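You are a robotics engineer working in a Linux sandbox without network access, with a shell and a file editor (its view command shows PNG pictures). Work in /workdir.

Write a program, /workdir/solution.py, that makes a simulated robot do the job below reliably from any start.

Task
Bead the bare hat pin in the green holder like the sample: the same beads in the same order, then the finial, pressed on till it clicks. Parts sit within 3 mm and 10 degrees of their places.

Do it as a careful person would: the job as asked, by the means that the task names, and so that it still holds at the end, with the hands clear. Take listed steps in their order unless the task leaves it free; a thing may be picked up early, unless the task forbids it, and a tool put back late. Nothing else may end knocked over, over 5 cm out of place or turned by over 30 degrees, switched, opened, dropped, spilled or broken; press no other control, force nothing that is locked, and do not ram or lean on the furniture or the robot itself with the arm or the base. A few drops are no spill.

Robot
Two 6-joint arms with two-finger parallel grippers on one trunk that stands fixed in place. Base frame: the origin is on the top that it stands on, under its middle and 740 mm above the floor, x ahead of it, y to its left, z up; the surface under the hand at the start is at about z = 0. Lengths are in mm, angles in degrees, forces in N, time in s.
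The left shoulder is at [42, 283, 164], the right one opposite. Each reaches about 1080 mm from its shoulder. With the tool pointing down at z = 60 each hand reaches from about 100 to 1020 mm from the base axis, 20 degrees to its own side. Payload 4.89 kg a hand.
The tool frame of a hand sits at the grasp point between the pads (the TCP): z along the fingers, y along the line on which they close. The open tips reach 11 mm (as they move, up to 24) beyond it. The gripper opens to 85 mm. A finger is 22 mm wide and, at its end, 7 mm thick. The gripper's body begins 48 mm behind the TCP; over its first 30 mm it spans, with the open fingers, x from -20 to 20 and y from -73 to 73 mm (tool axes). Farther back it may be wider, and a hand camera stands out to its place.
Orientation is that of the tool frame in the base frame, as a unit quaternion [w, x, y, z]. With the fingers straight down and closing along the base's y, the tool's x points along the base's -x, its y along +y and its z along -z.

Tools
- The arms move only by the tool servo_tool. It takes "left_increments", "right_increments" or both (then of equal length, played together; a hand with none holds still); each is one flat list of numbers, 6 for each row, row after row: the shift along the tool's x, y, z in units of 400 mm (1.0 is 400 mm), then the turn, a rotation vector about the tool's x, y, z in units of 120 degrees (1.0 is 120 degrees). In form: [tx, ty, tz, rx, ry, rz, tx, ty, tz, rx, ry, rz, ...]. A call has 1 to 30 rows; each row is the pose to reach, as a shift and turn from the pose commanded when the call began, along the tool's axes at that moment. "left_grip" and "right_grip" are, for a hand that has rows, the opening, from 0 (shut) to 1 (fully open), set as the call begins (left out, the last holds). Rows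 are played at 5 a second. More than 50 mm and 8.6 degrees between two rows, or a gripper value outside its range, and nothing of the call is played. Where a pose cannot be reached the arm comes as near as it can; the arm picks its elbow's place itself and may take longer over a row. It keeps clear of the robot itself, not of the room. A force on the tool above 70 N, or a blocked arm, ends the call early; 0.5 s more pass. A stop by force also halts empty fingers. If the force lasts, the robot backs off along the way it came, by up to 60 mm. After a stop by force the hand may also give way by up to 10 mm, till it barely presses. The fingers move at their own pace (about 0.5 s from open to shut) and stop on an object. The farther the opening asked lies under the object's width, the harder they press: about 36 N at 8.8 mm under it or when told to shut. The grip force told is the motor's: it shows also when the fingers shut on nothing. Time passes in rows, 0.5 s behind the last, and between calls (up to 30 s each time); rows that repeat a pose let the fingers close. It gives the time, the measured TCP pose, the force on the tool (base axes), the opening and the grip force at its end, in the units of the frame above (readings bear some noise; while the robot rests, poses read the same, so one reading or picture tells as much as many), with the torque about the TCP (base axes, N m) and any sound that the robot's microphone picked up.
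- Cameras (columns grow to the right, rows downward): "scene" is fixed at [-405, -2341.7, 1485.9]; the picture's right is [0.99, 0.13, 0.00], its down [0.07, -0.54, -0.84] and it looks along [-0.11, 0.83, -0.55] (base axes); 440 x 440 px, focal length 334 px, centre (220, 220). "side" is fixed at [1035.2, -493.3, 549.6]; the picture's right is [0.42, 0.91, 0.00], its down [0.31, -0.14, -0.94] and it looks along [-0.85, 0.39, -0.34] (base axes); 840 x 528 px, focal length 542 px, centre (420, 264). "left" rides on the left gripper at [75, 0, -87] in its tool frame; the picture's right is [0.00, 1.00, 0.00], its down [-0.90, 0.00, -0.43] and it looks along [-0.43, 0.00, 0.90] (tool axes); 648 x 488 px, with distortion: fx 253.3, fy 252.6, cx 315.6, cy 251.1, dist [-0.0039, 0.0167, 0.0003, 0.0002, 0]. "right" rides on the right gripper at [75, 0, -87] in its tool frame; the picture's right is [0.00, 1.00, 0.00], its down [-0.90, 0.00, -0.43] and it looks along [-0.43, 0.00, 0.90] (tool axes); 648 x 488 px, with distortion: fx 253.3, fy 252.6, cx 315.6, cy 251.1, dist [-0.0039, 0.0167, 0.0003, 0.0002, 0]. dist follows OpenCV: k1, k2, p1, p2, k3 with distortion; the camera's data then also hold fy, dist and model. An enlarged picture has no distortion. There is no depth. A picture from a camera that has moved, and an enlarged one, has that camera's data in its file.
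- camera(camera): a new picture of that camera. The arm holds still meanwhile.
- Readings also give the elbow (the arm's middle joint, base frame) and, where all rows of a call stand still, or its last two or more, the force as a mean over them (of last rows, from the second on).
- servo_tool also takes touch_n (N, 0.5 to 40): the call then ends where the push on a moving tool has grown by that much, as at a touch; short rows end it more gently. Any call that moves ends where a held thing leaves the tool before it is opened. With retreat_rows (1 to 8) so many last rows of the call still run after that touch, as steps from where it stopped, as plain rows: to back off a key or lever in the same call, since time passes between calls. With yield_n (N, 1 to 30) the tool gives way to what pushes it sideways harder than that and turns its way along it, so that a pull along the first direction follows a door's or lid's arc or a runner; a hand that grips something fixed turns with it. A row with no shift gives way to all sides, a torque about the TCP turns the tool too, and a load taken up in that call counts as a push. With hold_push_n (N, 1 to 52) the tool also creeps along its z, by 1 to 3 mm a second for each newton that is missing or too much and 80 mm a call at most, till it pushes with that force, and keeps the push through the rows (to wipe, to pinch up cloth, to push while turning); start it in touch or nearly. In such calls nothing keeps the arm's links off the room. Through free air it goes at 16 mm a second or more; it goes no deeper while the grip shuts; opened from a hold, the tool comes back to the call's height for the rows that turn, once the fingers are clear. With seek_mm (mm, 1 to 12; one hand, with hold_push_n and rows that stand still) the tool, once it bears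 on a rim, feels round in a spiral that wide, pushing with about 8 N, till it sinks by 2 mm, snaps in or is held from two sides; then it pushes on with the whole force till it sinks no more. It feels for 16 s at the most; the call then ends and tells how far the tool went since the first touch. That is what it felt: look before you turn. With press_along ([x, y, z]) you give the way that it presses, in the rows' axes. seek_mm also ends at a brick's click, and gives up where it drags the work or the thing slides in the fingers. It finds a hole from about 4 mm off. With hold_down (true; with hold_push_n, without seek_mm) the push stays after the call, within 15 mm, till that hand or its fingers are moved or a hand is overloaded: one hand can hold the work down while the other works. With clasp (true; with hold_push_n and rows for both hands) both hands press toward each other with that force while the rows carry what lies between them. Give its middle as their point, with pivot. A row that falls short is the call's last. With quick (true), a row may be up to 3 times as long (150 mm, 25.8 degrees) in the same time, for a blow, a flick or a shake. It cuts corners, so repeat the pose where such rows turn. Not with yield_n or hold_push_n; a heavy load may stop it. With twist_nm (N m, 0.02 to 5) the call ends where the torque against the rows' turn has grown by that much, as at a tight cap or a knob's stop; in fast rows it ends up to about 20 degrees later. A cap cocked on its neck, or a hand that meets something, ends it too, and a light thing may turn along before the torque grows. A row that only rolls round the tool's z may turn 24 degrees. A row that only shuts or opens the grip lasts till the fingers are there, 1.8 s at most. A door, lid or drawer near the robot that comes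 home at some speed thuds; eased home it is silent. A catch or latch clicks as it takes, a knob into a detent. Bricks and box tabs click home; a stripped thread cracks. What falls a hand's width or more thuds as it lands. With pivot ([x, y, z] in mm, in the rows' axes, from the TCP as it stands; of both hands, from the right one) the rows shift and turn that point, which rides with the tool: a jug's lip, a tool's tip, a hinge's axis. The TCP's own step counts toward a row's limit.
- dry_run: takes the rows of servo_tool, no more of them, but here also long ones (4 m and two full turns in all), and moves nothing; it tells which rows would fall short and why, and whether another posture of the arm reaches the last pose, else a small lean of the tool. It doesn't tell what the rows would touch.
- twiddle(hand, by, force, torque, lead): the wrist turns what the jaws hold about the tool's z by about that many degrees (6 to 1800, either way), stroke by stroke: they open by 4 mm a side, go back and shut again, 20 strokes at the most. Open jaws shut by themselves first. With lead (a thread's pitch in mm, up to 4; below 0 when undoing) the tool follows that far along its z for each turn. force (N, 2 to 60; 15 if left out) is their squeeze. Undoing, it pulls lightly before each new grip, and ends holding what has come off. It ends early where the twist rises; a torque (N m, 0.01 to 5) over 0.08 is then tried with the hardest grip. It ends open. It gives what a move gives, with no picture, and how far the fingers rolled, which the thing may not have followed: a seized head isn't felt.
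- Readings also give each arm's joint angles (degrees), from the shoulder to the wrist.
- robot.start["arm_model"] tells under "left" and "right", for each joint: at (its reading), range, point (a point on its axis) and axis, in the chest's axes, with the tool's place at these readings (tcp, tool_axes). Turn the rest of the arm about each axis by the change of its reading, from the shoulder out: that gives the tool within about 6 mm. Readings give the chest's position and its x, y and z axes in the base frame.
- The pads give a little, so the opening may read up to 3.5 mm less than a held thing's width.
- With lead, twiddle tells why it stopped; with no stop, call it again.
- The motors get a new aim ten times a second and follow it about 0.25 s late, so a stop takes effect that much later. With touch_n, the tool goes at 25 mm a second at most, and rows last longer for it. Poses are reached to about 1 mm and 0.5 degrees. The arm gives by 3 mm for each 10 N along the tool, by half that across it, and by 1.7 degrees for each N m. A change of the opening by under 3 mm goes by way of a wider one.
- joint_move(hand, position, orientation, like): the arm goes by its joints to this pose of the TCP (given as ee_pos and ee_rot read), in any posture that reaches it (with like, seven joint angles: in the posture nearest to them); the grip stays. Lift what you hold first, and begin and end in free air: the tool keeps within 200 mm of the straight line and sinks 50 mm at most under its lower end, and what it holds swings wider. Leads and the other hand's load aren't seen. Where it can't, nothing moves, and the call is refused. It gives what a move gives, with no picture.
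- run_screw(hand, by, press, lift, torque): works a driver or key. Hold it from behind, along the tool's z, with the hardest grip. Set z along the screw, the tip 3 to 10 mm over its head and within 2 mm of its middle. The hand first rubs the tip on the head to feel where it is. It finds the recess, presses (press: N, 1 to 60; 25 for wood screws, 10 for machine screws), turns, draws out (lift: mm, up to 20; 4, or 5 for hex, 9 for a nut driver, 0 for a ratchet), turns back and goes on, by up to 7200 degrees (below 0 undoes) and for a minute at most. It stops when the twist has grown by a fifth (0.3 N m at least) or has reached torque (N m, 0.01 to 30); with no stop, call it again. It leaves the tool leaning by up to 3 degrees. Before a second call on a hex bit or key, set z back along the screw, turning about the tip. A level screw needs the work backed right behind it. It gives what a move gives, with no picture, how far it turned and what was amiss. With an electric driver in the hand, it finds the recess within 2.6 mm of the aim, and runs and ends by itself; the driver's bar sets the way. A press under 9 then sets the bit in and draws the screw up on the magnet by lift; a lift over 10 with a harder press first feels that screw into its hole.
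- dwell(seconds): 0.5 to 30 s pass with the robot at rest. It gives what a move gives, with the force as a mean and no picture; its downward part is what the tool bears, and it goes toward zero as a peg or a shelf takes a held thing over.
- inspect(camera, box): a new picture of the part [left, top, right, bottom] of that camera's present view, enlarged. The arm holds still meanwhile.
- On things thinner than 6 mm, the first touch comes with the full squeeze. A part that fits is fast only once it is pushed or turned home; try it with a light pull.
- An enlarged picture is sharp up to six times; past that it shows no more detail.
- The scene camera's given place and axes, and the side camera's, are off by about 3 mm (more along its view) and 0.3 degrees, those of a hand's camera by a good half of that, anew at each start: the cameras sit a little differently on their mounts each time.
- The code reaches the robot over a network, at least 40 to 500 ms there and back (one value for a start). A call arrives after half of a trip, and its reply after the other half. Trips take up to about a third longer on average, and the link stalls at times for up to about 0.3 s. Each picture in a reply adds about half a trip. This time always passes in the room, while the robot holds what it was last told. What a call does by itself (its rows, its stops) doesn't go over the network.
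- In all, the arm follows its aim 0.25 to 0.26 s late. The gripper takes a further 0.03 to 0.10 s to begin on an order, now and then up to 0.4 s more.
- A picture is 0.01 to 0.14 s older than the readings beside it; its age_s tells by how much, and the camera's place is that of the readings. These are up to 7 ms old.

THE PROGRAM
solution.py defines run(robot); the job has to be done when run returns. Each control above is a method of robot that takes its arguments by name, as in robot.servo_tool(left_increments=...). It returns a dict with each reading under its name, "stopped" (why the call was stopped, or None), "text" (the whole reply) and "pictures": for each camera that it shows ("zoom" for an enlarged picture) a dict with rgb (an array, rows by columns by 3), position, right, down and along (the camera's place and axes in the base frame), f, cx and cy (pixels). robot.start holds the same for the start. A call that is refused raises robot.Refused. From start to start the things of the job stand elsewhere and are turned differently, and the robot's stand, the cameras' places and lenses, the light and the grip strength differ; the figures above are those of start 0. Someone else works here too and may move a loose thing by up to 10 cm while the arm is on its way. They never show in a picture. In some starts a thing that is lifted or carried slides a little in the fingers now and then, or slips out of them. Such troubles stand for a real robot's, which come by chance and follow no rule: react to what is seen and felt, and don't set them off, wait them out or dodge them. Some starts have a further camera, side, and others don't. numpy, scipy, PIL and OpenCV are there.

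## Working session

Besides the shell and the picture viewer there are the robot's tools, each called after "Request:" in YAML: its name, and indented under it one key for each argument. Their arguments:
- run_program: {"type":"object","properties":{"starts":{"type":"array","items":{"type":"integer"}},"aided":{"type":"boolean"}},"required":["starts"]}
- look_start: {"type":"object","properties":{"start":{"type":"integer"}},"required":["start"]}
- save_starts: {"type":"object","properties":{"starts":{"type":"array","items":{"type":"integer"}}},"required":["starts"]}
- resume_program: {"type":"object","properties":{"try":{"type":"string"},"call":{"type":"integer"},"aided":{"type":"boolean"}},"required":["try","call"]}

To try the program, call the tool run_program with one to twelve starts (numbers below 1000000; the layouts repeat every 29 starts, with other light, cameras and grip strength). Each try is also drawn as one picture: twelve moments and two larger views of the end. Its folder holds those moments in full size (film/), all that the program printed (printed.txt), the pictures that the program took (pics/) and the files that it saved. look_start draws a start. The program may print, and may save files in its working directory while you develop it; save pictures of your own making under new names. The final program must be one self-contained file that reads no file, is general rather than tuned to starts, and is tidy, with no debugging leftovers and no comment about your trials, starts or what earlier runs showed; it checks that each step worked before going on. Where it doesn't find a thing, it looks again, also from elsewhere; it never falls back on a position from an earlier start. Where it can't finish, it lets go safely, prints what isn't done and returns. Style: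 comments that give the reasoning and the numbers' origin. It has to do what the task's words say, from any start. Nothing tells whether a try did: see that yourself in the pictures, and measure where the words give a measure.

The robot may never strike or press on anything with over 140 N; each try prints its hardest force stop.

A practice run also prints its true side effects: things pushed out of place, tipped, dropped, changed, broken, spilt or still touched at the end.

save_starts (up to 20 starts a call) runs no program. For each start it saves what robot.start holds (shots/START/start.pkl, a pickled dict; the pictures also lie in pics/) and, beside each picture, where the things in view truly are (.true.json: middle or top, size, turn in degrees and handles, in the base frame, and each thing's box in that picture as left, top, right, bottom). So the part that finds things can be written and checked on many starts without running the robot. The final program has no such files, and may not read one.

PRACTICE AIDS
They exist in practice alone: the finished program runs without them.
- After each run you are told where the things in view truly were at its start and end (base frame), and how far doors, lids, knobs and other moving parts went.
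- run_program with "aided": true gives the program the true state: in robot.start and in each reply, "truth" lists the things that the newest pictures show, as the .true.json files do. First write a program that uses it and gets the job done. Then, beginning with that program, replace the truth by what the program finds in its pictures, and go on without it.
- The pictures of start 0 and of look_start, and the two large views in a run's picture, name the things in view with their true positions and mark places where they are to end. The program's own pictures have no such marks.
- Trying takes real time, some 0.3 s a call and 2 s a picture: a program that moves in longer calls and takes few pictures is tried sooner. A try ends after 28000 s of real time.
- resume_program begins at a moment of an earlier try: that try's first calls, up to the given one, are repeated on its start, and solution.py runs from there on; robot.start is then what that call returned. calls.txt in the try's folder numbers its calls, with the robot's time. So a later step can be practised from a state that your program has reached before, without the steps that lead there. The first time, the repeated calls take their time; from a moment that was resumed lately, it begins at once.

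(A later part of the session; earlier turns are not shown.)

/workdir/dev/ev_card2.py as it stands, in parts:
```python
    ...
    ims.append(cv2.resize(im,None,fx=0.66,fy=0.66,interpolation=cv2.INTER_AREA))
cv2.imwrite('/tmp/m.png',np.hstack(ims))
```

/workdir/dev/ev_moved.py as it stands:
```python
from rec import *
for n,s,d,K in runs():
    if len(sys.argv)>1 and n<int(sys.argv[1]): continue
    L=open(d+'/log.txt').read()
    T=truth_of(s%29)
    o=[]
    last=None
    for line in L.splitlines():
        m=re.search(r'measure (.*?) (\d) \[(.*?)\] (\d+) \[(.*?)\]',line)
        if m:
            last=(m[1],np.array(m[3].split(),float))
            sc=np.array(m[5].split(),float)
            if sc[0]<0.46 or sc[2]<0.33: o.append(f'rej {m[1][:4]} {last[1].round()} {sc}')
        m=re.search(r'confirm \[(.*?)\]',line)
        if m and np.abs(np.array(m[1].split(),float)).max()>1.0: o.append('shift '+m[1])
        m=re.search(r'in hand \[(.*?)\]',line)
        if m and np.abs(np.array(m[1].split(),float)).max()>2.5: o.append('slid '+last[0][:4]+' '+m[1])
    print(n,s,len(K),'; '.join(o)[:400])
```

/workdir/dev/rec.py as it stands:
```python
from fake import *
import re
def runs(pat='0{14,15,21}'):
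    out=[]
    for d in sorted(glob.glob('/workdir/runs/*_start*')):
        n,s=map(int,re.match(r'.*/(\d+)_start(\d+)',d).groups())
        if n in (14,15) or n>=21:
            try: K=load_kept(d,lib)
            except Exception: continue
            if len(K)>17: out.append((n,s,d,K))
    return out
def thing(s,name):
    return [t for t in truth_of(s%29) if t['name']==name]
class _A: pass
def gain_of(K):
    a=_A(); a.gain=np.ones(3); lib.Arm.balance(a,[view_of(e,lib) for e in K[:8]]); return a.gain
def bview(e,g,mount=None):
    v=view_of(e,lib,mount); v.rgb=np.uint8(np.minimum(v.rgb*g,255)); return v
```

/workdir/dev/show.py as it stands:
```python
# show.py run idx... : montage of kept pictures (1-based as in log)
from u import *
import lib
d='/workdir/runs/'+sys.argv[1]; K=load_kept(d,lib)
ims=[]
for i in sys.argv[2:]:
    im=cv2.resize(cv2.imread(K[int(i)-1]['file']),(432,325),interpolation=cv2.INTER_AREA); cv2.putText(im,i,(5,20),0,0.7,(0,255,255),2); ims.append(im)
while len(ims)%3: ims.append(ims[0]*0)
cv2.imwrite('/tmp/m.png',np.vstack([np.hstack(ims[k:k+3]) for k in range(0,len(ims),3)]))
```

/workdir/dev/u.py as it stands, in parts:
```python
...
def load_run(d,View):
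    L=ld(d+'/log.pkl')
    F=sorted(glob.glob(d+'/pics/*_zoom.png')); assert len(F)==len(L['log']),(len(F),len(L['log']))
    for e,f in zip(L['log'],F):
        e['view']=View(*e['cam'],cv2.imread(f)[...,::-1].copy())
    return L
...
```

Request:
run_program:
  starts: [101,103,106,110,112,113,114,95,104,96,98,107]

```text
start 101: the program ran to its end; ended at 481 s after 215 calls; force stops 0; side effects: none; picture: runs/022_start101/film.png
truly, at the start (base frame, mm): gold wheel bead middle [376.0, 204.0, 15.0], turned -12.0 degrees; teal barrel bead middle [451.0, -139.0, 10.0], turned 32.0 degrees; white round bead middle [224.0, 94.0, 9.0], turned 99.0 degrees; pink cube bead middle [360.0, -142.0, 8.0], turned 77.0 degrees; purple faceted bead middle [313.0, 250.0, 7.0], turned -24.0 degrees; sample hat pin middle [575.0, -98.0, 115.0], turned -98.0 degrees; bare hat pin middle [350.0, -60.0, 100.0], turned -90.0 degrees; blue cube bead middle [348.0, 103.0, 18.0], turned -67.0 degrees; bead board middle [376.0, 115.0, 8.0], turned -67.0 degrees
truly, at the end (base frame, mm): gold wheel bead middle [351.0, -60.0, 95.0], turned -50.0 degrees; teal barrel bead middle [350.0, -59.0, 110.0], turned 63.0 degrees; white round bead middle [351.0, -60.0, 129.0], turned 99.0 degrees; pink cube bead middle [351.0, -59.0, 146.0], turned 75.0 degrees; purple faceted bead middle [351.0, -59.0, 161.0], turned -15.0 degrees; pin finial middle [350.0, -60.0, 192.0], turned -67.0 degrees

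start 103: the program ran to its end; ended at 483 s after 199 calls; force stops 0; side effects: none; picture: runs/022_start103/film.png
truly, at the start (base frame, mm): gold wheel bead middle [467.0, 182.0, 5.0], turned 135.0 degrees; white round bead middle [275.0, -95.0, 9.0], turned 127.0 degrees; pink cube bead middle [446.0, 42.0, 8.0], turned -1.0 degrees; purple faceted bead middle [458.0, -28.0, 7.0], turned -12.0 degrees; pin finial middle [549.0, -7.0, 13.0], turned -64.0 degrees; sample hat pin middle [501.0, -153.0, 115.0], turned -96.0 degrees; bare hat pin middle [350.0, -60.0, 100.0], turned -90.0 degrees; bead board middle [340.0, 140.0, 8.0], turned -90.0 degrees; blue cube bead middle [310.0, 140.0, 18.0], turned -90.0 degrees; bead board middle [340.0, -260.0, 8.0], turned -90.0 degrees
truly, at the end (base frame, mm): gold wheel bead middle [350.0, -59.0, 173.0], turned 91.0 degrees; white round bead middle [350.0, -59.0, 129.0], turned 140.0 degrees; pink cube bead middle [350.0, -59.0, 146.0], turned -30.0 degrees; purple faceted bead middle [350.0, -59.0, 161.0], turned 0.0 degrees; pin finial middle [350.0, -60.0, 192.0], turned -78.0 degrees
truly, parts that move: vacuum pot switch turns from 0 (shut) to 90 (open) degrees: 0 at the start, 0 to 0 on the way, 0 at the end

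start 106: the program ran to its end; ended at 479 s after 193 calls; force stops 0; side effects: none; picture: runs/022_start106/film.png
truly, at the start (base frame, mm): gold wheel bead middle [508.0, 27.0, 5.0], turned -10.0 degrees; teal barrel bead middle [282.0, -29.0, 10.0], turned -140.0 degrees; pink cube bead middle [198.0, -9.0, 8.0], turned -146.0 degrees; purple faceted bead middle [504.0, -87.0, 7.0], turned 78.0 degrees; pin finial middle [253.0, -33.0, 13.0], turned 61.0 degrees; red round bead middle [370.0, -288.0, 19.0], turned -90.0 degrees; sample hat pin middle [580.0, -71.0, 115.0], turned -72.0 degrees; bare hat pin middle [350.0, -60.0, 100.0], turned -90.0 degrees; bead board middle [340.0, 140.0, 8.0], turned -90.0 degrees; bead board middle [340.0, -260.0, 8.0], turned -90.0 degrees; orange barrel bead middle [310.0, -260.0, 20.0], turned -90.0 degrees; blue cube bead middle [310.0, 140.0, 18.0], turned -90.0 degrees; letter a type middle [376.0, -543.0, 20.0], turned -90.0 degrees; letter h type middle [304.0, -543.0, 20.0], turned -90.0 degrees; letter d type middle [376.0, -595.0, 20.0], turned -90.0 degrees
truly, at the end (base frame, mm): gold wheel bead middle [350.0, -59.0, 173.0], turned 25.0 degrees; pink cube bead middle [350.0, -60.0, 146.0], turned -179.0 degrees; purple faceted bead middle [350.0, -59.0, 161.0], turned 90.0 degrees; pin finial middle [350.0, -60.0, 192.0], turned 75.0 degrees
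truly, parts that move: vacuum pot switch turns from 0 (shut) to 90 (open) degrees: 0 at the start, 0 to 0 on the way, 0 at the end

start 110: the program ran to its end; ended at 477 s after 202 calls; force stops 0; side effects: none; picture: runs/022_start110/film.png
truly, at the start (base frame, mm): gold wheel bead middle [385.0, 92.0, 5.0], turned -71.0 degrees; teal barrel bead middle [377.0, -190.0, 10.0], turned -39.0 degrees; white round bead middle [210.0, -190.0, 9.0], turned -6.0 degrees; pink cube bead middle [338.0, -36.0, 8.0], turned 165.0 degrees; purple faceted bead middle [567.0, 105.0, 7.0], turned 28.0 degrees; pin finial middle [308.0, 87.0, 23.0], turned -132.0 degrees; bare hat pin middle [350.0, -110.0, 100.0], turned -90.0 degrees; sample hat pin middle [455.0, -83.0, 115.0], turned -125.0 degrees; red round bead middle [370.0, -338.0, 19.0], turned -90.0 degrees; bead board middle [340.0, -310.0, 8.0], turned -90.0 degrees; orange barrel bead middle [310.0, -310.0, 20.0], turned -90.0 degrees
truly, at the end (base frame, mm): gold wheel bead middle [349.0, -110.0, 173.0], turned -46.0 degrees; teal barrel bead middle [350.0, -111.0, 110.0], turned -49.0 degrees; white round bead middle [349.0, -110.0, 129.0], turned 24.0 degrees; pink cube bead middle [349.0, -110.0, 146.0], turned 180.0 degrees; purple faceted bead middle [349.0, -110.0, 161.0], turned 30.0 degrees; gold wheel bead middle [349.0, -110.0, 95.0], turned -75.0 degrees; pin finial middle [350.0, -110.0, 192.0], turned -134.0 degrees
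truly, parts that move: vacuum pot switch turns from 0 (shut) to 90 (open) degrees: 0 at the start, 0 to 0 on the way, 0 at the end; vacuum pot lid turns from 0 (shut) to 100 (open) degrees: -0 at the start, -0 to -0 on the way, -0 at the end

start 112: the program ran to its end; ended at 484 s after 192 calls; force stops 0; side effects: none; picture: runs/022_start112/film.png
truly, at the start (base frame, mm): gold wheel bead middle [459.0, 10.0, 5.0], turned 71.0 degrees; teal barrel bead middle [469.0, -213.0, 10.0], turned -15.0 degrees; white round bead middle [449.0, -80.0, 9.0], turned 141.0 degrees; pink cube bead middle [248.0, -138.0, 8.0], turned -102.0 degrees; purple faceted bead middle [195.0, 196.0, 7.0], turned -4.0 degrees; gold wheel bead middle [237.0, -352.0, 5.0], turned -180.0 degrees; pin finial middle [225.0, -44.0, 13.0], turned -9.0 degrees; sample hat pin middle [542.0, -119.0, 115.0], turned -111.0 degrees; bare hat pin middle [350.0, -60.0, 100.0], turned -90.0 degrees; red round bead middle [370.0, -288.0, 19.0], turned -90.0 degrees; bead board middle [340.0, 140.0, 8.0], turned -90.0 degrees; blue cube bead middle [310.0, 140.0, 18.0], turned -90.0 degrees; orange barrel bead middle [310.0, -260.0, 20.0], turned -90.0 degrees; bead board middle [340.0, -260.0, 8.0], turned -90.0 degrees
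truly, at the end (base frame, mm): gold wheel bead middle [351.0, -61.0, 95.0], turned 90.0 degrees; teal barrel bead middle [350.0, -60.0, 110.0], turned 1.0 degrees; white round bead middle [351.0, -60.0, 129.0], turned 173.0 degrees; pink cube bead middle [351.0, -60.0, 146.0], turned -90.0 degrees; purple faceted bead middle [350.0, -60.0, 161.0], turned -30.0 degrees; gold wheel bead middle [350.0, -61.0, 173.0], turned 180.0 degrees; pin finial middle [350.0, -60.0, 192.0], turned -40.0 degrees

start 113: the program ran to its end; ended at 663 s after 243 calls; force stops 0; side effects: none; picture: runs/022_start113/film.png
truly, at the start (base frame, mm): gold wheel bead middle [357.0, -70.0, 5.0], turned -97.0 degrees; teal barrel bead middle [219.0, -102.0, 10.0], turned 146.0 degrees; white round bead middle [476.0, -114.0, 9.0], turned -134.0 degrees; pink cube bead middle [286.0, -439.0, 8.0], turned 88.0 degrees; purple faceted bead middle [357.0, -188.0, 7.0], turned -57.0 degrees; gold wheel bead middle [272.0, -31.0, 5.0], turned 142.0 degrees; pin finial middle [69.0, -55.0, 13.0], turned -37.0 degrees; sample hat pin middle [453.0, -206.0, 115.0], turned -126.0 degrees; red round bead middle [320.0, -338.0, 19.0], turned -90.0 degrees; bare hat pin middle [300.0, -110.0, 100.0], turned -90.0 degrees; bead board middle [290.0, -310.0, 8.0], turned -90.0 degrees; orange barrel bead middle [260.0, -310.0, 20.0], turned -90.0 degrees; vacuum pot switch middle [905.0, 52.0, 98.0], turned to 0.0 degrees (shut 0.0, open 90.0); letter a type middle [326.0, -593.0, 20.0], turned -90.0 degrees; bead board middle [290.0, 90.0, 8.0], turned -90.0 degrees
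truly, at the end (base frame, mm): gold wheel bead middle [300.0, -110.0, 95.0], turned -74.0 degrees; teal barrel bead middle [300.0, -110.0, 110.0], turned 116.0 degrees; white round bead middle [299.0, -110.0, 129.0], turned -149.0 degrees; pink cube bead middle [299.0, -110.0, 146.0], turned 135.0 degrees; purple faceted bead middle [299.0, -109.0, 161.0], turned -15.0 degrees; gold wheel bead middle [299.0, -109.0, 173.0], turned 149.0 degrees; pin finial middle [300.0, -110.0, 192.0], turned -61.0 degrees
truly, parts that move: vacuum pot switch turns from 0 (shut) to 90 (open) degrees: 0 at the start, 0 to 0 on the way, 0 at the end

start 114: the program ran to its end; ended at 500 s after 209 calls; force stops 0; side effects: none; picture: runs/022_start114/film.png
truly, at the start (base frame, mm): gold wheel bead middle [374.0, 0.0, 5.0], turned 71.0 degrees; teal barrel bead middle [142.0, -127.0, 10.0], turned -141.0 degrees; white round bead middle [224.0, -111.0, 9.0], turned -157.0 degrees; pink cube bead middle [178.0, -78.0, 8.0], turned 115.0 degrees; purple faceted bead middle [263.0, 204.0, 17.0], turned 121.0 degrees; gold wheel bead middle [313.0, -282.0, 15.0], turned 143.0 degrees; pin finial middle [274.0, -5.0, 13.0], turned 32.0 degrees; sample hat pin middle [402.0, -121.0, 115.0], turned -69.0 degrees; bare hat pin middle [300.0, -110.0, 100.0], turned -90.0 degrees; red round bead middle [337.0, -365.0, 19.0], turned -107.0 degrees; bead board middle [316.0, -329.0, 8.0], turned -107.0 degrees; orange barrel bead middle [288.0, -320.0, 20.0], turned -107.0 degrees; blue cube bead middle [291.0, 127.0, 18.0], turned -78.0 degrees; bead board middle [321.0, 133.0, 8.0], turned -78.0 degrees
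truly, at the end (base frame, mm): gold wheel bead middle [301.0, -110.0, 173.0], turned 90.0 degrees; teal barrel bead middle [300.0, -110.0, 110.0], turned -139.0 degrees; white round bead middle [301.0, -110.0, 129.0], turned 173.0 degrees; pink cube bead middle [301.0, -110.0, 146.0], turned 90.0 degrees; purple faceted bead middle [301.0, -110.0, 161.0], turned 90.0 degrees; gold wheel bead middle [301.0, -109.0, 95.0], turned 151.0 degrees; pin finial middle [300.0, -110.0, 192.0], turned 32.0 degrees

start 95: the program ran to its end; ended at 443 s after 191 calls; force stops 0; side effects: none; picture: runs/022_start95/film.png
truly, at the start (base frame, mm): gold wheel bead middle [81.0, 70.0, 5.0], turned -132.0 degrees; teal barrel bead middle [116.0, -129.0, 10.0], turned -99.0 degrees; white round bead middle [433.0, 62.0, 9.0], turned 142.0 degrees; pink cube bead middle [162.0, 19.0, 8.0], turned 0.0 degrees; purple faceted bead middle [228.0, 71.0, 7.0], turned -71.0 degrees; gold wheel bead middle [381.0, -32.0, 5.0], turned -160.0 degrees; pin finial middle [237.0, 297.0, 8.0], turned -2.0 degrees; sample hat pin middle [407.0, -164.0, 115.0], turned -116.0 degrees; bare hat pin middle [250.0, -10.0, 100.0], turned -90.0 degrees; vacuum pot lid middle [920.0, 280.0, 198.0], turned to -0.0 degrees (shut 0.0, open 100.0)
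truly, at the end (base frame, mm): gold wheel bead middle [250.0, -11.0, 95.0], turned -163.0 degrees; teal barrel bead middle [250.0, -10.0, 110.0], turned -71.0 degrees; white round bead middle [249.0, -10.0, 129.0], turned 128.0 degrees; pink cube bead middle [250.0, -10.0, 146.0], turned -30.0 degrees; purple faceted bead middle [250.0, -11.0, 161.0], turned -60.0 degrees; gold wheel bead middle [249.0, -10.0, 173.0], turned -127.0 degrees; pin finial middle [250.0, -10.0, 192.0], turned -120.0 degrees
truly, parts that move: vacuum pot lid turns from 0 (shut) to 100 (open) degrees: -0 at the start, -0 to -0 on the way, -0 at the end; vacuum pot switch turns from 0 (shut) to 90 (open) degrees: 0 at the start, 0 to 0 on the way, 0 at the end

start 104: the program ran to its end; ended at 468 s after 194 calls; force stops 0; side effects: none; picture: runs/022_start104/film.png
truly, at the start (base frame, mm): gold wheel bead middle [431.0, -42.0, 5.0], turned 109.0 degrees; white round bead middle [454.0, -92.0, 9.0], turned -177.0 degrees; pink cube bead middle [273.0, -69.0, 8.0], turned -87.0 degrees; purple faceted bead middle [455.0, 56.0, 7.0], turned 94.0 degrees; gold wheel bead middle [450.0, -346.0, 9.0], turned -112.0 degrees; sample hat pin middle [547.0, -65.0, 115.0], turned -79.0 degrees; bare hat pin middle [350.0, -60.0, 100.0], turned -90.0 degrees; red round bead middle [403.0, -316.0, 19.0], turned -76.0 degrees; orange barrel bead middle [338.0, -304.0, 20.0], turned -76.0 degrees; bead board middle [367.0, -296.0, 8.0], turned -76.0 degrees
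truly, at the end (base frame, mm): gold wheel bead middle [350.0, -60.0, 95.0], turned 91.0 degrees; white round bead middle [351.0, -59.0, 129.0], turned -147.0 degrees; pink cube bead middle [351.0, -59.0, 146.0], turned -75.0 degrees; purple faceted bead middle [350.0, -59.0, 161.0], turned 120.0 degrees; gold wheel bead middle [350.0, -60.0, 173.0], turned -44.0 degrees; pin finial middle [350.0, -60.0, 192.0], turned -118.0 degrees

start 96: the program ran to its end; ended at 562 s after 211 calls; force stops 0; side effects: none; picture: runs/022_start96/film.png
truly, at the start (base frame, mm): gold wheel bead middle [243.0, -9.0, 5.0], turned -79.0 degrees; teal barrel bead middle [295.0, -104.0, 18.0], turned -67.0 degrees; white round bead middle [380.0, 90.0, 19.0], turned -179.0 degrees; pink cube bead middle [360.0, -100.0, 8.0], turned 8.0 degrees; purple faceted bead middle [254.0, 189.0, 7.0], turned -161.0 degrees; gold wheel bead middle [198.0, -389.0, 5.0], turned 5.0 degrees; pin finial middle [148.0, 45.0, 13.0], turned 20.0 degrees; bare hat pin middle [300.0, -60.0, 100.0], turned -90.0 degrees; sample hat pin middle [415.0, -223.0, 115.0], turned -68.0 degrees; blue cube bead middle [338.0, 171.0, 18.0], turned -98.0 degrees; bead board middle [368.0, 167.0, 8.0], turned -98.0 degrees
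truly, at the end (base frame, mm): gold wheel bead middle [300.0, -60.0, 95.0], turned -105.0 degrees; teal barrel bead middle [301.0, -60.0, 110.0], turned -81.0 degrees; white round bead middle [301.0, -60.0, 129.0], turned 164.0 degrees; pink cube bead middle [301.0, -60.0, 146.0], turned 30.0 degrees; purple faceted bead middle [300.0, -60.0, 161.0], turned 150.0 degrees; gold wheel bead middle [301.0, -60.0, 173.0], turned 12.0 degrees; pin finial middle [300.0, -60.0, 192.0], turned -24.0 degrees

start 98: the program ran to its end; ended at 549 s after 209 calls; force stops 0; side effects: none; picture: runs/022_start98/film.png
truly, at the start (base frame, mm): gold wheel bead middle [400.0, -53.0, 5.0], turned 93.0 degrees; teal barrel bead middle [362.0, -131.0, 10.0], turned 114.0 degrees; white round bead middle [226.0, -143.0, 9.0], turned 164.0 degrees; pink cube bead middle [433.0, -371.0, 18.0], turned -155.0 degrees; purple faceted bead middle [190.0, -87.0, 7.0], turned 29.0 degrees; gold wheel bead middle [254.0, -36.0, 5.0], turned 68.0 degrees; pin finial middle [305.0, -30.0, 13.0], turned 21.0 degrees; bare hat pin middle [300.0, -110.0, 100.0], turned -90.0 degrees; sample hat pin middle [514.0, -114.0, 115.0], turned -69.0 degrees; red round bead middle [420.0, -314.0, 19.0], turned -96.0 degrees; orange barrel bead middle [363.0, -280.0, 20.0], turned -96.0 degrees; bead board middle [393.0, -283.0, 8.0], turned -96.0 degrees; bead board middle [290.0, 90.0, 8.0], turned -90.0 degrees; letter a type middle [326.0, -593.0, 20.0], turned -90.0 degrees; blue cube bead middle [260.0, 90.0, 18.0], turned -90.0 degrees
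truly, at the end (base frame, mm): gold wheel bead middle [300.0, -111.0, 95.0], turned 119.0 degrees; teal barrel bead middle [301.0, -111.0, 110.0], turned 116.0 degrees; white round bead middle [300.0, -111.0, 129.0], turned 149.0 degrees; pink cube bead middle [301.0, -110.0, 146.0], turned -75.0 degrees; purple faceted bead middle [301.0, -110.0, 161.0], turned 30.0 degrees; gold wheel bead middle [301.0, -110.0, 173.0], turned 29.0 degrees; pin finial middle [300.0, -110.0, 192.0], turned -9.0 degrees

start 107: the program ran to its end; ended at 516 s after 217 calls; force stops 0; side effects: none; picture: runs/022_start107/film.png
truly, at the start (base frame, mm): gold wheel bead middle [251.0, -83.0, 5.0], turned 164.0 degrees; teal barrel bead middle [210.0, -276.0, 10.0], turned 135.0 degrees; white round bead middle [399.0, 115.0, 9.0], turned 125.0 degrees; pink cube bead middle [516.0, -144.0, 8.0], turned 18.0 degrees; gold wheel bead middle [419.0, -428.0, 5.0], turned 51.0 degrees; pin finial middle [312.0, -137.0, 13.0], turned -179.0 degrees; bare hat pin middle [350.0, -60.0, 100.0], turned -90.0 degrees; sample hat pin middle [502.0, -35.0, 115.0], turned -63.0 degrees; red round bead middle [370.0, -288.0, 19.0], turned -90.0 degrees; orange barrel bead middle [310.0, -260.0, 20.0], turned -90.0 degrees; bead board middle [340.0, -260.0, 8.0], turned -90.0 degrees
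truly, at the end (base frame, mm): teal barrel bead middle [351.0, -60.0, 110.0], turned 124.0 degrees; white round bead middle [351.0, -60.0, 129.0], turned 124.0 degrees; pink cube bead middle [351.0, -59.0, 146.0], turned 15.0 degrees; purple faceted bead middle [350.0, -59.0, 161.0], turned -135.0 degrees; gold wheel bead middle [351.0, -60.0, 95.0], turned 73.0 degrees; pin finial middle [350.0, -60.0, 192.0], turned 175.0 degrees
```

```bash
cd /workdir/dev; cat > chk.sh <<'E'
#!/bin/sh
for d in /workdir/runs/$1_start*; do echo "== $(basename $d) $(grep -c . $d/printed.txt) $(grep END $d/log.txt | sed "s/ bead//g; s/'//g")"; cat $d/printed.txt | head -5; grep 'TROUBLE\|lowered False\|put down' $d/log.txt | head -6 | cut -c1-130; done
E
chmod +x chk.sh; ./chk.sh 022; python3 ev_moved.py 22; grep -h 'sample \[\|card' ../runs/022*/log.txt | sed 's/.*\] \([0-9.]*\)$/\1/' | tr '\n' ' '
```

```text
== 022_start101 0 [63 89s] END [gold wheel, teal barrel, white round, pink cube, purple faceted, gold wheel, finial]
[28 51s] TROUBLE neither hand can get at the teal barrel bead
== 022_start103 0 [58 87s] END [gold wheel, teal barrel, white round, pink cube, purple faceted, gold wheel, finial]
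[35 58s]    lowered False [ 1.24  0.94 -1.09] of 66.5 [0.9 0.5 0.6] 20.0
== 022_start104 0 [55 83s] END [gold wheel, teal barrel, white round, pink cube, purple faceted, gold wheel, finial]
== 022_start106 0 [57 85s] END [gold wheel, teal barrel, white round, pink cube, purple faceted, gold wheel, finial]
== 022_start107 0 [64 101s] END [gold wheel, teal barrel, white round, pink cube, purple faceted, gold wheel, finial]
[52 83s] TROUBLE the finial is no longer where it was
== 022_start110 0 [55 86s] END [gold wheel, teal barrel, white round, pink cube, purple faceted, gold wheel, finial]
== 022_start112 0 [56 82s] END [gold wheel, teal barrel, white round, pink cube, purple faceted, gold wheel, finial]
== 022_start113 0 [76 143s] END [gold wheel, teal barrel, white round, pink cube, purple faceted, gold wheel, finial]
[53 91s] TROUBLE neither hand can get at the finial
[61 109s] TROUBLE neither hand can get at the finial
== 022_start114 0 [55 79s] END [gold wheel, teal barrel, white round, pink cube, purple faceted, gold wheel, finial]
== 022_start95 0 [55 84s] END [gold wheel, teal barrel, white round, pink cube, purple faceted, gold wheel, finial]
== 022_start96 0 [55 81s] END [gold wheel, teal barrel, white round, pink cube, purple faceted, gold wheel, finial]
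== 022_start98 0 [59 87s] END [gold wheel, teal barrel, white round, pink cube, purple faceted, gold wheel, finial]
22 101 63 rej fini [ 454. -130.   10.] [0.39 0.29 0.31]; rej fini [ 453. -126.   11.] [0.37 0.81 0.7 ]; shift 1.14 0.29 0.  
22 103 58 
22 104 55 
22 106 57 
22 107 64 slid pink  0.49 -0.05  3.03; rej fini [ 315. -255.   17.] [0.42 0.   0.31]; rej fini [ 314. -254.   18.] [0.36 0.   0.31]; rej fini [ 205. -262.   13.] [0.02 0.   1.  ]
22 110 55 
22 112 56 
22 113 76 rej fini [ 64. -66.   7.] [0.39 0.23 0.41]; rej fini [ 64. -62.  11.] [0.39 0.32 0.51]; rej fini [ 65. -62.  11.] [0.43 0.   0.58]; rej fini [ 65. -61.  11.] [0.38 0.   0.7 ]; rej fini [268. -79.  17.] [0.37 0.   1.  ]; rej fini [ 273. -117.   14.] [0.42 0.   1.  ]; rej fini [ 273. -108.   16.] [0.39 0.   1.  ]; rej fini [ 65. -61.  11.] [0.44 0.   0.57]; rej fini [ 65. -61.  10.] [0.36 0.   0.67]
22 114 55 shift -0.27 -1.03  0.  
22 95 55 
22 96 55 
22 98 59 rej fini [ 366. -271.   17.] [0.39 0.2  0.93]; rej fini [ 369. -270.   14.] [0.33 0.   0.94]; rej fini [ 423. -311.   19.] [0.53 0.   0.17]; rej fini [ 422. -311.   17.] [0.5  0.59 0.12]
[9 12s]    card [578.34 -95.44  20.  ] 261 [0.76 0.75] [17 21s]    card [576.24 -97.45  20.  ] 261 [0.81 0.88] 0.68 0.63 [9 12s]    card [ 498.76 -150.17   20.  ] 264 [0.73 0.93] [17 21s]    card [ 500.73 -151.51   20.  ] 263 [0.77 0.94] 0.67 0.65 [9 12s]    card [544.87 -64.63  20.  ] 280 [0.78 0.87] [17 21s]    card [546.41 -64.18  20.  ] 281 [0.79 0.96] 0.67 0.66 [9 12s]    card [577.88 -70.39  20.  ] 288 [0.8  0.93] [17 21s]    card [579.42 -70.08  20.  ] 288 [0.78 0.93] 0.67 0.69 [9 12s]    card [503.84 -34.04  20.  ] 297 [0.69 0.75] [17 21s]    card [502.1  -34.62  20.  ] 296 [0.73 0.89] 0.65 0.63 [9 12s]    card [452.86 -83.08  20.  ] 235 [0.81 0.84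] [17 21s]    card [453.45 -82.6   20.  ] 235 [0.75 0.95] 0.64 0.67 [9 12s]    card [ 539.7  -120.92   20.  ] 249 [0.72 0.94] [17 21s]    card [ 542.24 -118.62   20.  ] 248 [0.75 0.92] 0.64 0.68 [9 12s]    card [ 449.85 -204.71   20.  ] 234 [0.73 0.91] [17 21s]    card [ 451.73 -205.27   20.  ] 234 [0.73 0.92] 0.66 0.7 [9 12s]    card [ 399.95 -119.08   20.  ] 291 [0.74 0.95] [17 20s]    card [ 402.48 -120.38   20.  ] 290 [0.77 0.93] 0.64 0.65 [9 12s]    card [ 407.46 -168.18   20.  ] 244 [0.81 0.88] [17 21s]    card [ 406.24 -164.32   20.  ] 244 [0.76 0.92] 0.67 0.68 [9 12s]    card [ 415.56 -222.68   20.  ] 292 [0.7 0.9] [17 20s]    card [ 415.59 -221.64   20.  ] 292 [0.73 0.91] 0.69 0.63 [9 12s]    card [ 513.85 -112.93   20.  ] 291 [0.67 0.74] [17 21s]    card [ 514.25 -114.04   20.  ] 290 [0.72 0.76] 0.64 0.63 
```

View /workdir/runs/022_start106/film.png

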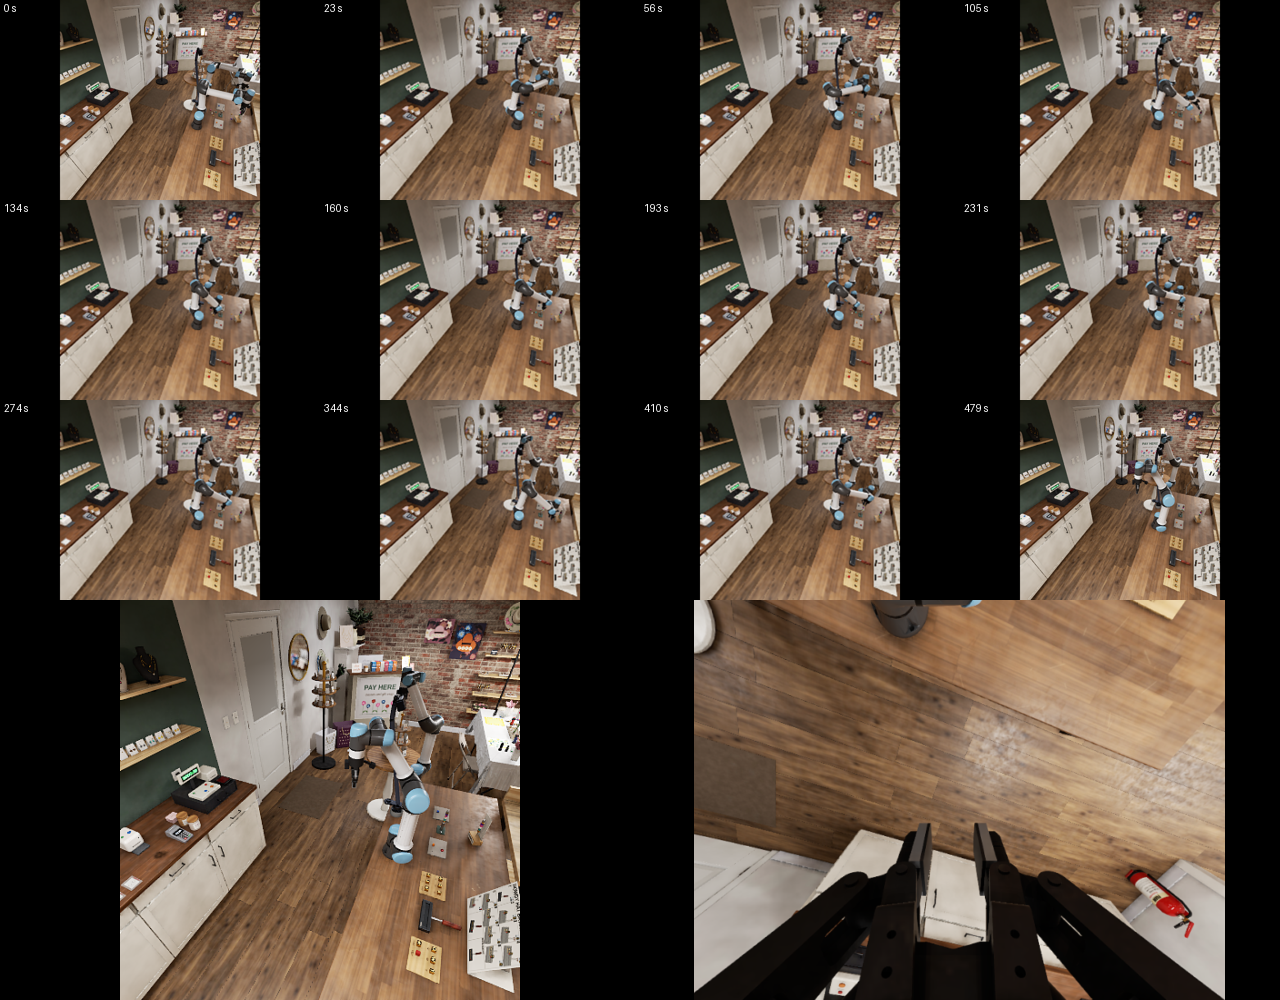

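```bash
cd /workdir/dev; cat > ends.py <<'E'
from rec import *
from lib import *
ims=[]
for d in sorted(glob.glob(f'/workdir/runs/{sys.argv[1]}_start*')):
    F=sorted(glob.glob(d+'/pics/*_zoom.png'))
    k=-2 if glob.glob(d+'/log.txt') and 'DBGPIC' not in sys.argv else -1
    im=cv2.resize(cv2.imread(F[k]),(324,244),interpolation=cv2.INTER_AREA); cv2.putText(im,d.split('start')[1],(5,20),0,0.7,(0,255,255),2); ims.append(im)
while len(ims)%4: ims.append(ims[0]*0)
cv2.imwrite('/tmp/m.png',np.vstack([np.hstack(ims[k:k+4]) for k in range(0,len(ims),4)]))
E
python3 ends.py 022; F="grep -v play\|on.pin\|..tip\|spot"; $F ../runs/022_start101/log.txt | sed -n '/^\[24/,/^\[33/p' | cut -c1-170; echo; $F ../runs/022_start107/log.txt | sed -n '/^\[4[89]/,$p' | cut -c1-170; echo;  grep -v 'play\|on.pin\|..tip' ../runs/022_start113/log.txt | sed -n '/^\[50/,$p' | cut -c1-170
```

```text
[48 80s]    lowered True [  0.16   0.23 -17.73] of 18.5 [1.2 0.5 0. ] 17.1
[50 81s]    measure finial 1 [ 312.57 -135.46   12.81] 2 [0.86 0.   1.  ]
[51 82s]    measure finial 2 [ 312.66 -135.44   12.89] 1 [0.83 0.   1.  ]
[51 83s] grasp right finial 0.14 z [ 0.  0. -1.] y [0.96 0.26 0.  ] at [ 0.    0.   12.49] 27.0
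[52 83s]    confirm [ 0.02 -0.01  0.  ] [0.02 0.  ] 1.0
[52 83s] TROUBLE the finial is no longer where it was
[53 85s]    measure finial 1 [ 314.95 -254.52   17.07] 90 [0.42 0.   0.31]
[54 86s]    measure finial 2 [ 314.48 -254.31   17.76] 76 [0.36 0.   0.31]
[55 87s]    measure finial 1 [ 205.31 -261.8    13.4 ] 45 [0.02 0.   1.  ]
[59 98s]    measure finial 1 [ 395.63 -139.5    12.83] 1 [0.9 0.  1. ]
[60 99s]    measure finial 2 [ 395.61 -139.49   12.8 ] 1 [0.82 0.   1.  ]
[60 100s] grasp right finial 0.15 z [ 0.  0. -1.] y [ 1. -0.  0.] at [ 0.    0.   12.49] 27.0
[61 100s]    confirm [-0.16  0.08  0.  ] [0.92 0.  ] 1.0
[61 100s]    gripped 17.0 [-0.75 -0.29 -0.29] [ 0.5 -0.6  0.4]
[62 101s]    lowered True [-0.14  0.38 -6.89] of 8.5 [0.7 0.1 1.2] 17.0
[64 101s] END ['gold wheel bead', 'teal barrel bead', 'white round bead', 'pink cube bead', 'purple faceted bead', 'gold wheel bead', 'finial']

[50 87s]    measure finial 1 [ 67.88 -55.84  14.34] 0 [0.93 0.   1.  ]
[51 88s]    measure finial 2 [ 68.07 -55.12  13.07] 1 [0.86 0.   1.  ]
[52 89s]    measure finial 1 [ 64.37 -65.86   7.13] 121 [0.39 0.23 0.41]
[53 90s]    measure finial 2 [ 63.57 -61.7   10.71] 109 [0.39 0.32 0.51]
[53 91s] TROUBLE neither hand can get at the finial
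[56 93s]    spot gold wheel bead [(0.09, [66.0, -57.0, 8.0]), (0.07, [-27.0, -68.0, 7.0]), (0.05, [264.0, -109.0, 9.0])]
[56 93s]    spot teal barrel bead []
[56 94s]    spot white round bead [(0.22, [277.0, -75.0, 10.0]), (0.15, [262.0, 94.0, 14.0]), (0.14, [238.0, -231.0, 9.0])]
[56 94s]    spot pink cube bead []
[56 94s]    spot purple faceted bead []
[56 94s]    spot red round bead []
[56 94s]    spot orange barrel bead []
[56 95s]    spot blue cube bead [(0.46, [255.0, 86.0, 22.0])]
[56 100s]    spot finial [(0.56, [68.0, -54.0, 13.0]), (0.27, [262.0, -84.0, 10.0]), (0.25, [273.0, -115.0, 11.0])]
[57 103s]    measure finial 1 [ 69.15 -54.55  14.16] 0 [0.91 0.   1.  ]
[58 104s]    measure finial 2 [ 68.13 -54.74  12.48] 1 [0.85 0.   1.  ]
[59 105s]    measure finial 1 [ 63.72 -62.83  17.37] 57 [0.7  0.   0.76]
[60 106s]    measure finial 2 [ 64.8  -61.53  10.94] 91 [0.43 0.   0.58]
[61 108s]    measure finial 3 [ 64.94 -61.14  10.87] 90 [0.38 0.   0.7 ]
[61 109s] TROUBLE neither hand can get at the finial
[62 113s]    measure finial 1 [267.69 -79.12  16.93] 62 [0.37 0.   1.  ]
[63 120s]    measure finial 1 [ 273.03 -117.19   14.3 ] 58 [0.42 0.   1.  ]
[64 121s]    measure finial 2 [ 273.27 -107.9    15.68] 60 [0.39 0.   1.  ]
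[67 123s]    spot gold wheel bead [(0.11, [67.0, -56.0, 3.0]), (0.09, [58.0, -68.0, 7.0]), (0.05, [-9.0, -57.0, 9.0])]
[67 123s]    spot teal barrel bead []
[67 124s]    spot white round bead [(0.23, [277.0, -75.0, 10.0]), (0.18, [264.0, 94.0, 13.0]), (0.14, [238.0, -231.0, 9.0])]
[67 124s]    spot pink cube bead []
[67 124s]    spot purple faceted bead []
[67 124s]    spot red round bead []
[67 124s]    spot orange barrel bead []
[67 124s]    spot blue cube bead [(0.43, [253.0, 84.0, 25.0])]
[67 130s]    spot finial [(0.54, [69.0, -54.0, 13.0]), (0.35, [259.0, 94.0, 17.0]), (0.26, [265.0, -120.0, 15.0])]
[68 133s]    measure finial 1 [ 68.59 -54.8   13.51] 1 [0.88 0.   1.  ]
[69 134s]    measure finial 2 [ 68.07 -54.89  12.59] 1 [0.86 0.   1.  ]
[70 135s]    measure finial 1 [ 63.35 -63.22  18.31] 58 [0.69 0.   0.74]
[71 136s]    measure finial 2 [ 64.76 -61.42  10.91] 91 [0.44 0.   0.57]
[72 138s]    measure finial 3 [ 65.04 -60.58   9.72] 60 [0.36 0.   0.67]
[72 141s] grasp right finial 0.72 z [-0.07  0.25 -0.97] y [0.96 0.26 0.  ] at [-1.71 -0.   14.66] 27.0
[73 141s]    confirm [0.12 0.08 0.  ] [0.85 0.  ] 1.0
[73 141s]    gripped 17.0 [-0.26  0.18  0.61] [-0.2 -0.8 -0.1]
[74 143s]    lowered True [ 0.17  0.22 -7.42] of 8.5 [ 0.1 -0.2  0.9] 16.3
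[76 143s] END ['gold wheel bead', 'teal barrel bead', 'white round bead', 'pink cube bead', 'purple faceted bead', 'gold wheel bead', 'finial']
```

View /tmp/m.png

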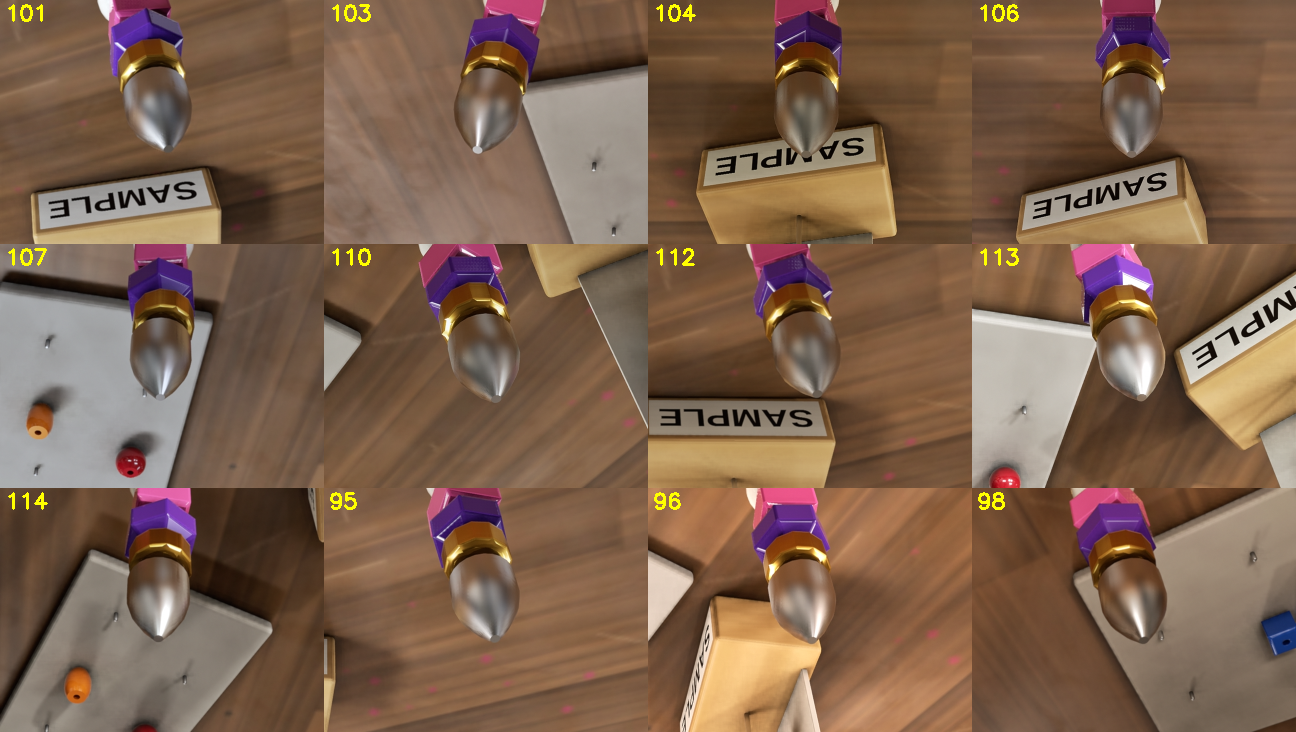

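```bash
cd /workdir/dev; grep -v 'play\|on.pin\|..tip' ../runs/022_start101/log.txt | sed -n '/spot finial/,/grasp right teal/p' | grep -v 'spot [gwprob]' | cut -c1-170; grep -v 'play\|on.pin\|..tip' ../runs/022_start113/log.txt | grep 'spot finial' | head -1; python3 show.py 022_start113 51 52 59; cp /tmp/m.png /tmp/m1.png;  python3 show.py 022_start101 26 27 28; python3 -c "
import cv2,numpy as np; cv2.imwrite('/tmp/m.png',np.vstack([cv2.imread('/tmp/m1.png'),cv2.imread('/tmp/m.png')]))"
```

```text
[17 37s]    spot finial [(0.61, [156.0, 41.0, 15.0]), (0.4, [318.0, -246.0, 16.0]), (0.39, [376.0, -275.0, 16.0])]
[18 39s] sample ['gold wheel bead', 'teal barrel bead', 'white round bead', 'pink cube bead', 'purple faceted bead', 'gold wheel bead'] 0.68
[19 40s] sample ['gold wheel bead', 'teal barrel bead', 'white round bead', 'pink cube bead', 'purple faceted bead', 'gold wheel bead'] 0.63
[20 42s]    measure gold wheel bead 1 [377.66 204.57  14.68] 1 [0.72 0.84 0.8 ]
[21 43s]    measure gold wheel bead 2 [377.56 204.44  14.92] 2 [0.76 0.9  0.91]
[21 45s] grasp right gold wheel bead 0.87 z [ 0.  0. -1.] y [0.74 0.67 0.  ] at [ 0.    0.   20.48] 27.4
[22 45s]    confirm [0.06 0.03 0.  ] [0.77 0.86] 0.98
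[22 45s]    gripped 17.5 [-0.32 -0.17  0.1 ] [-0.6  0.   0.4]
[23 46s]    lowered True [ -0.29  -0.12 -71.91] of 72.0 [-0.2 -0.2  0.1] 17.5
[25 48s]    measure teal barrel bead 1 [ 452.22 -137.96   10.47] 0 [0.91 0.87 0.96]
[26 48s]    measure teal barrel bead 2 [ 452.05 -138.37   10.19] 0 [0.89 0.87 0.98]
[27 49s]    measure finial 1 [ 453.57 -128.59   13.4 ] 121 [0.47 0.   0.37]
[28 50s]    measure finial 2 [ 453.99 -130.37   10.08] 123 [0.39 0.29 0.31]
[28 51s] TROUBLE neither hand can get at the teal barrel bead
[31 53s]    spot teal barrel bead [(0.93, [452.0, -139.0, 11.0])]
[32 56s]    measure teal barrel bead 1 [ 451.53 -137.98   10.85] 0 [0.84 0.85 0.98]
[33 57s]    measure teal barrel bead 2 [ 451.71 -138.35   10.17] 0 [0.87 0.87 0.98]
[34 57s]    measure finial 1 [ 452.58 -125.97   10.74] 119 [0.37 0.81 0.7 ]
[34 58s] grasp right teal barrel bead 0.12 z [ 0.  0. -1.] y [ 0.96 -0.27  0.  ] at [ 0.   0.  16.5] 26.9
[17 38s]    spot finial [(0.41, [71.0, -56.0, 13.0]), (0.4, [61.0, -71.0, 12.0]), (0.24, [87.0, 329.0, 13.0])]
```

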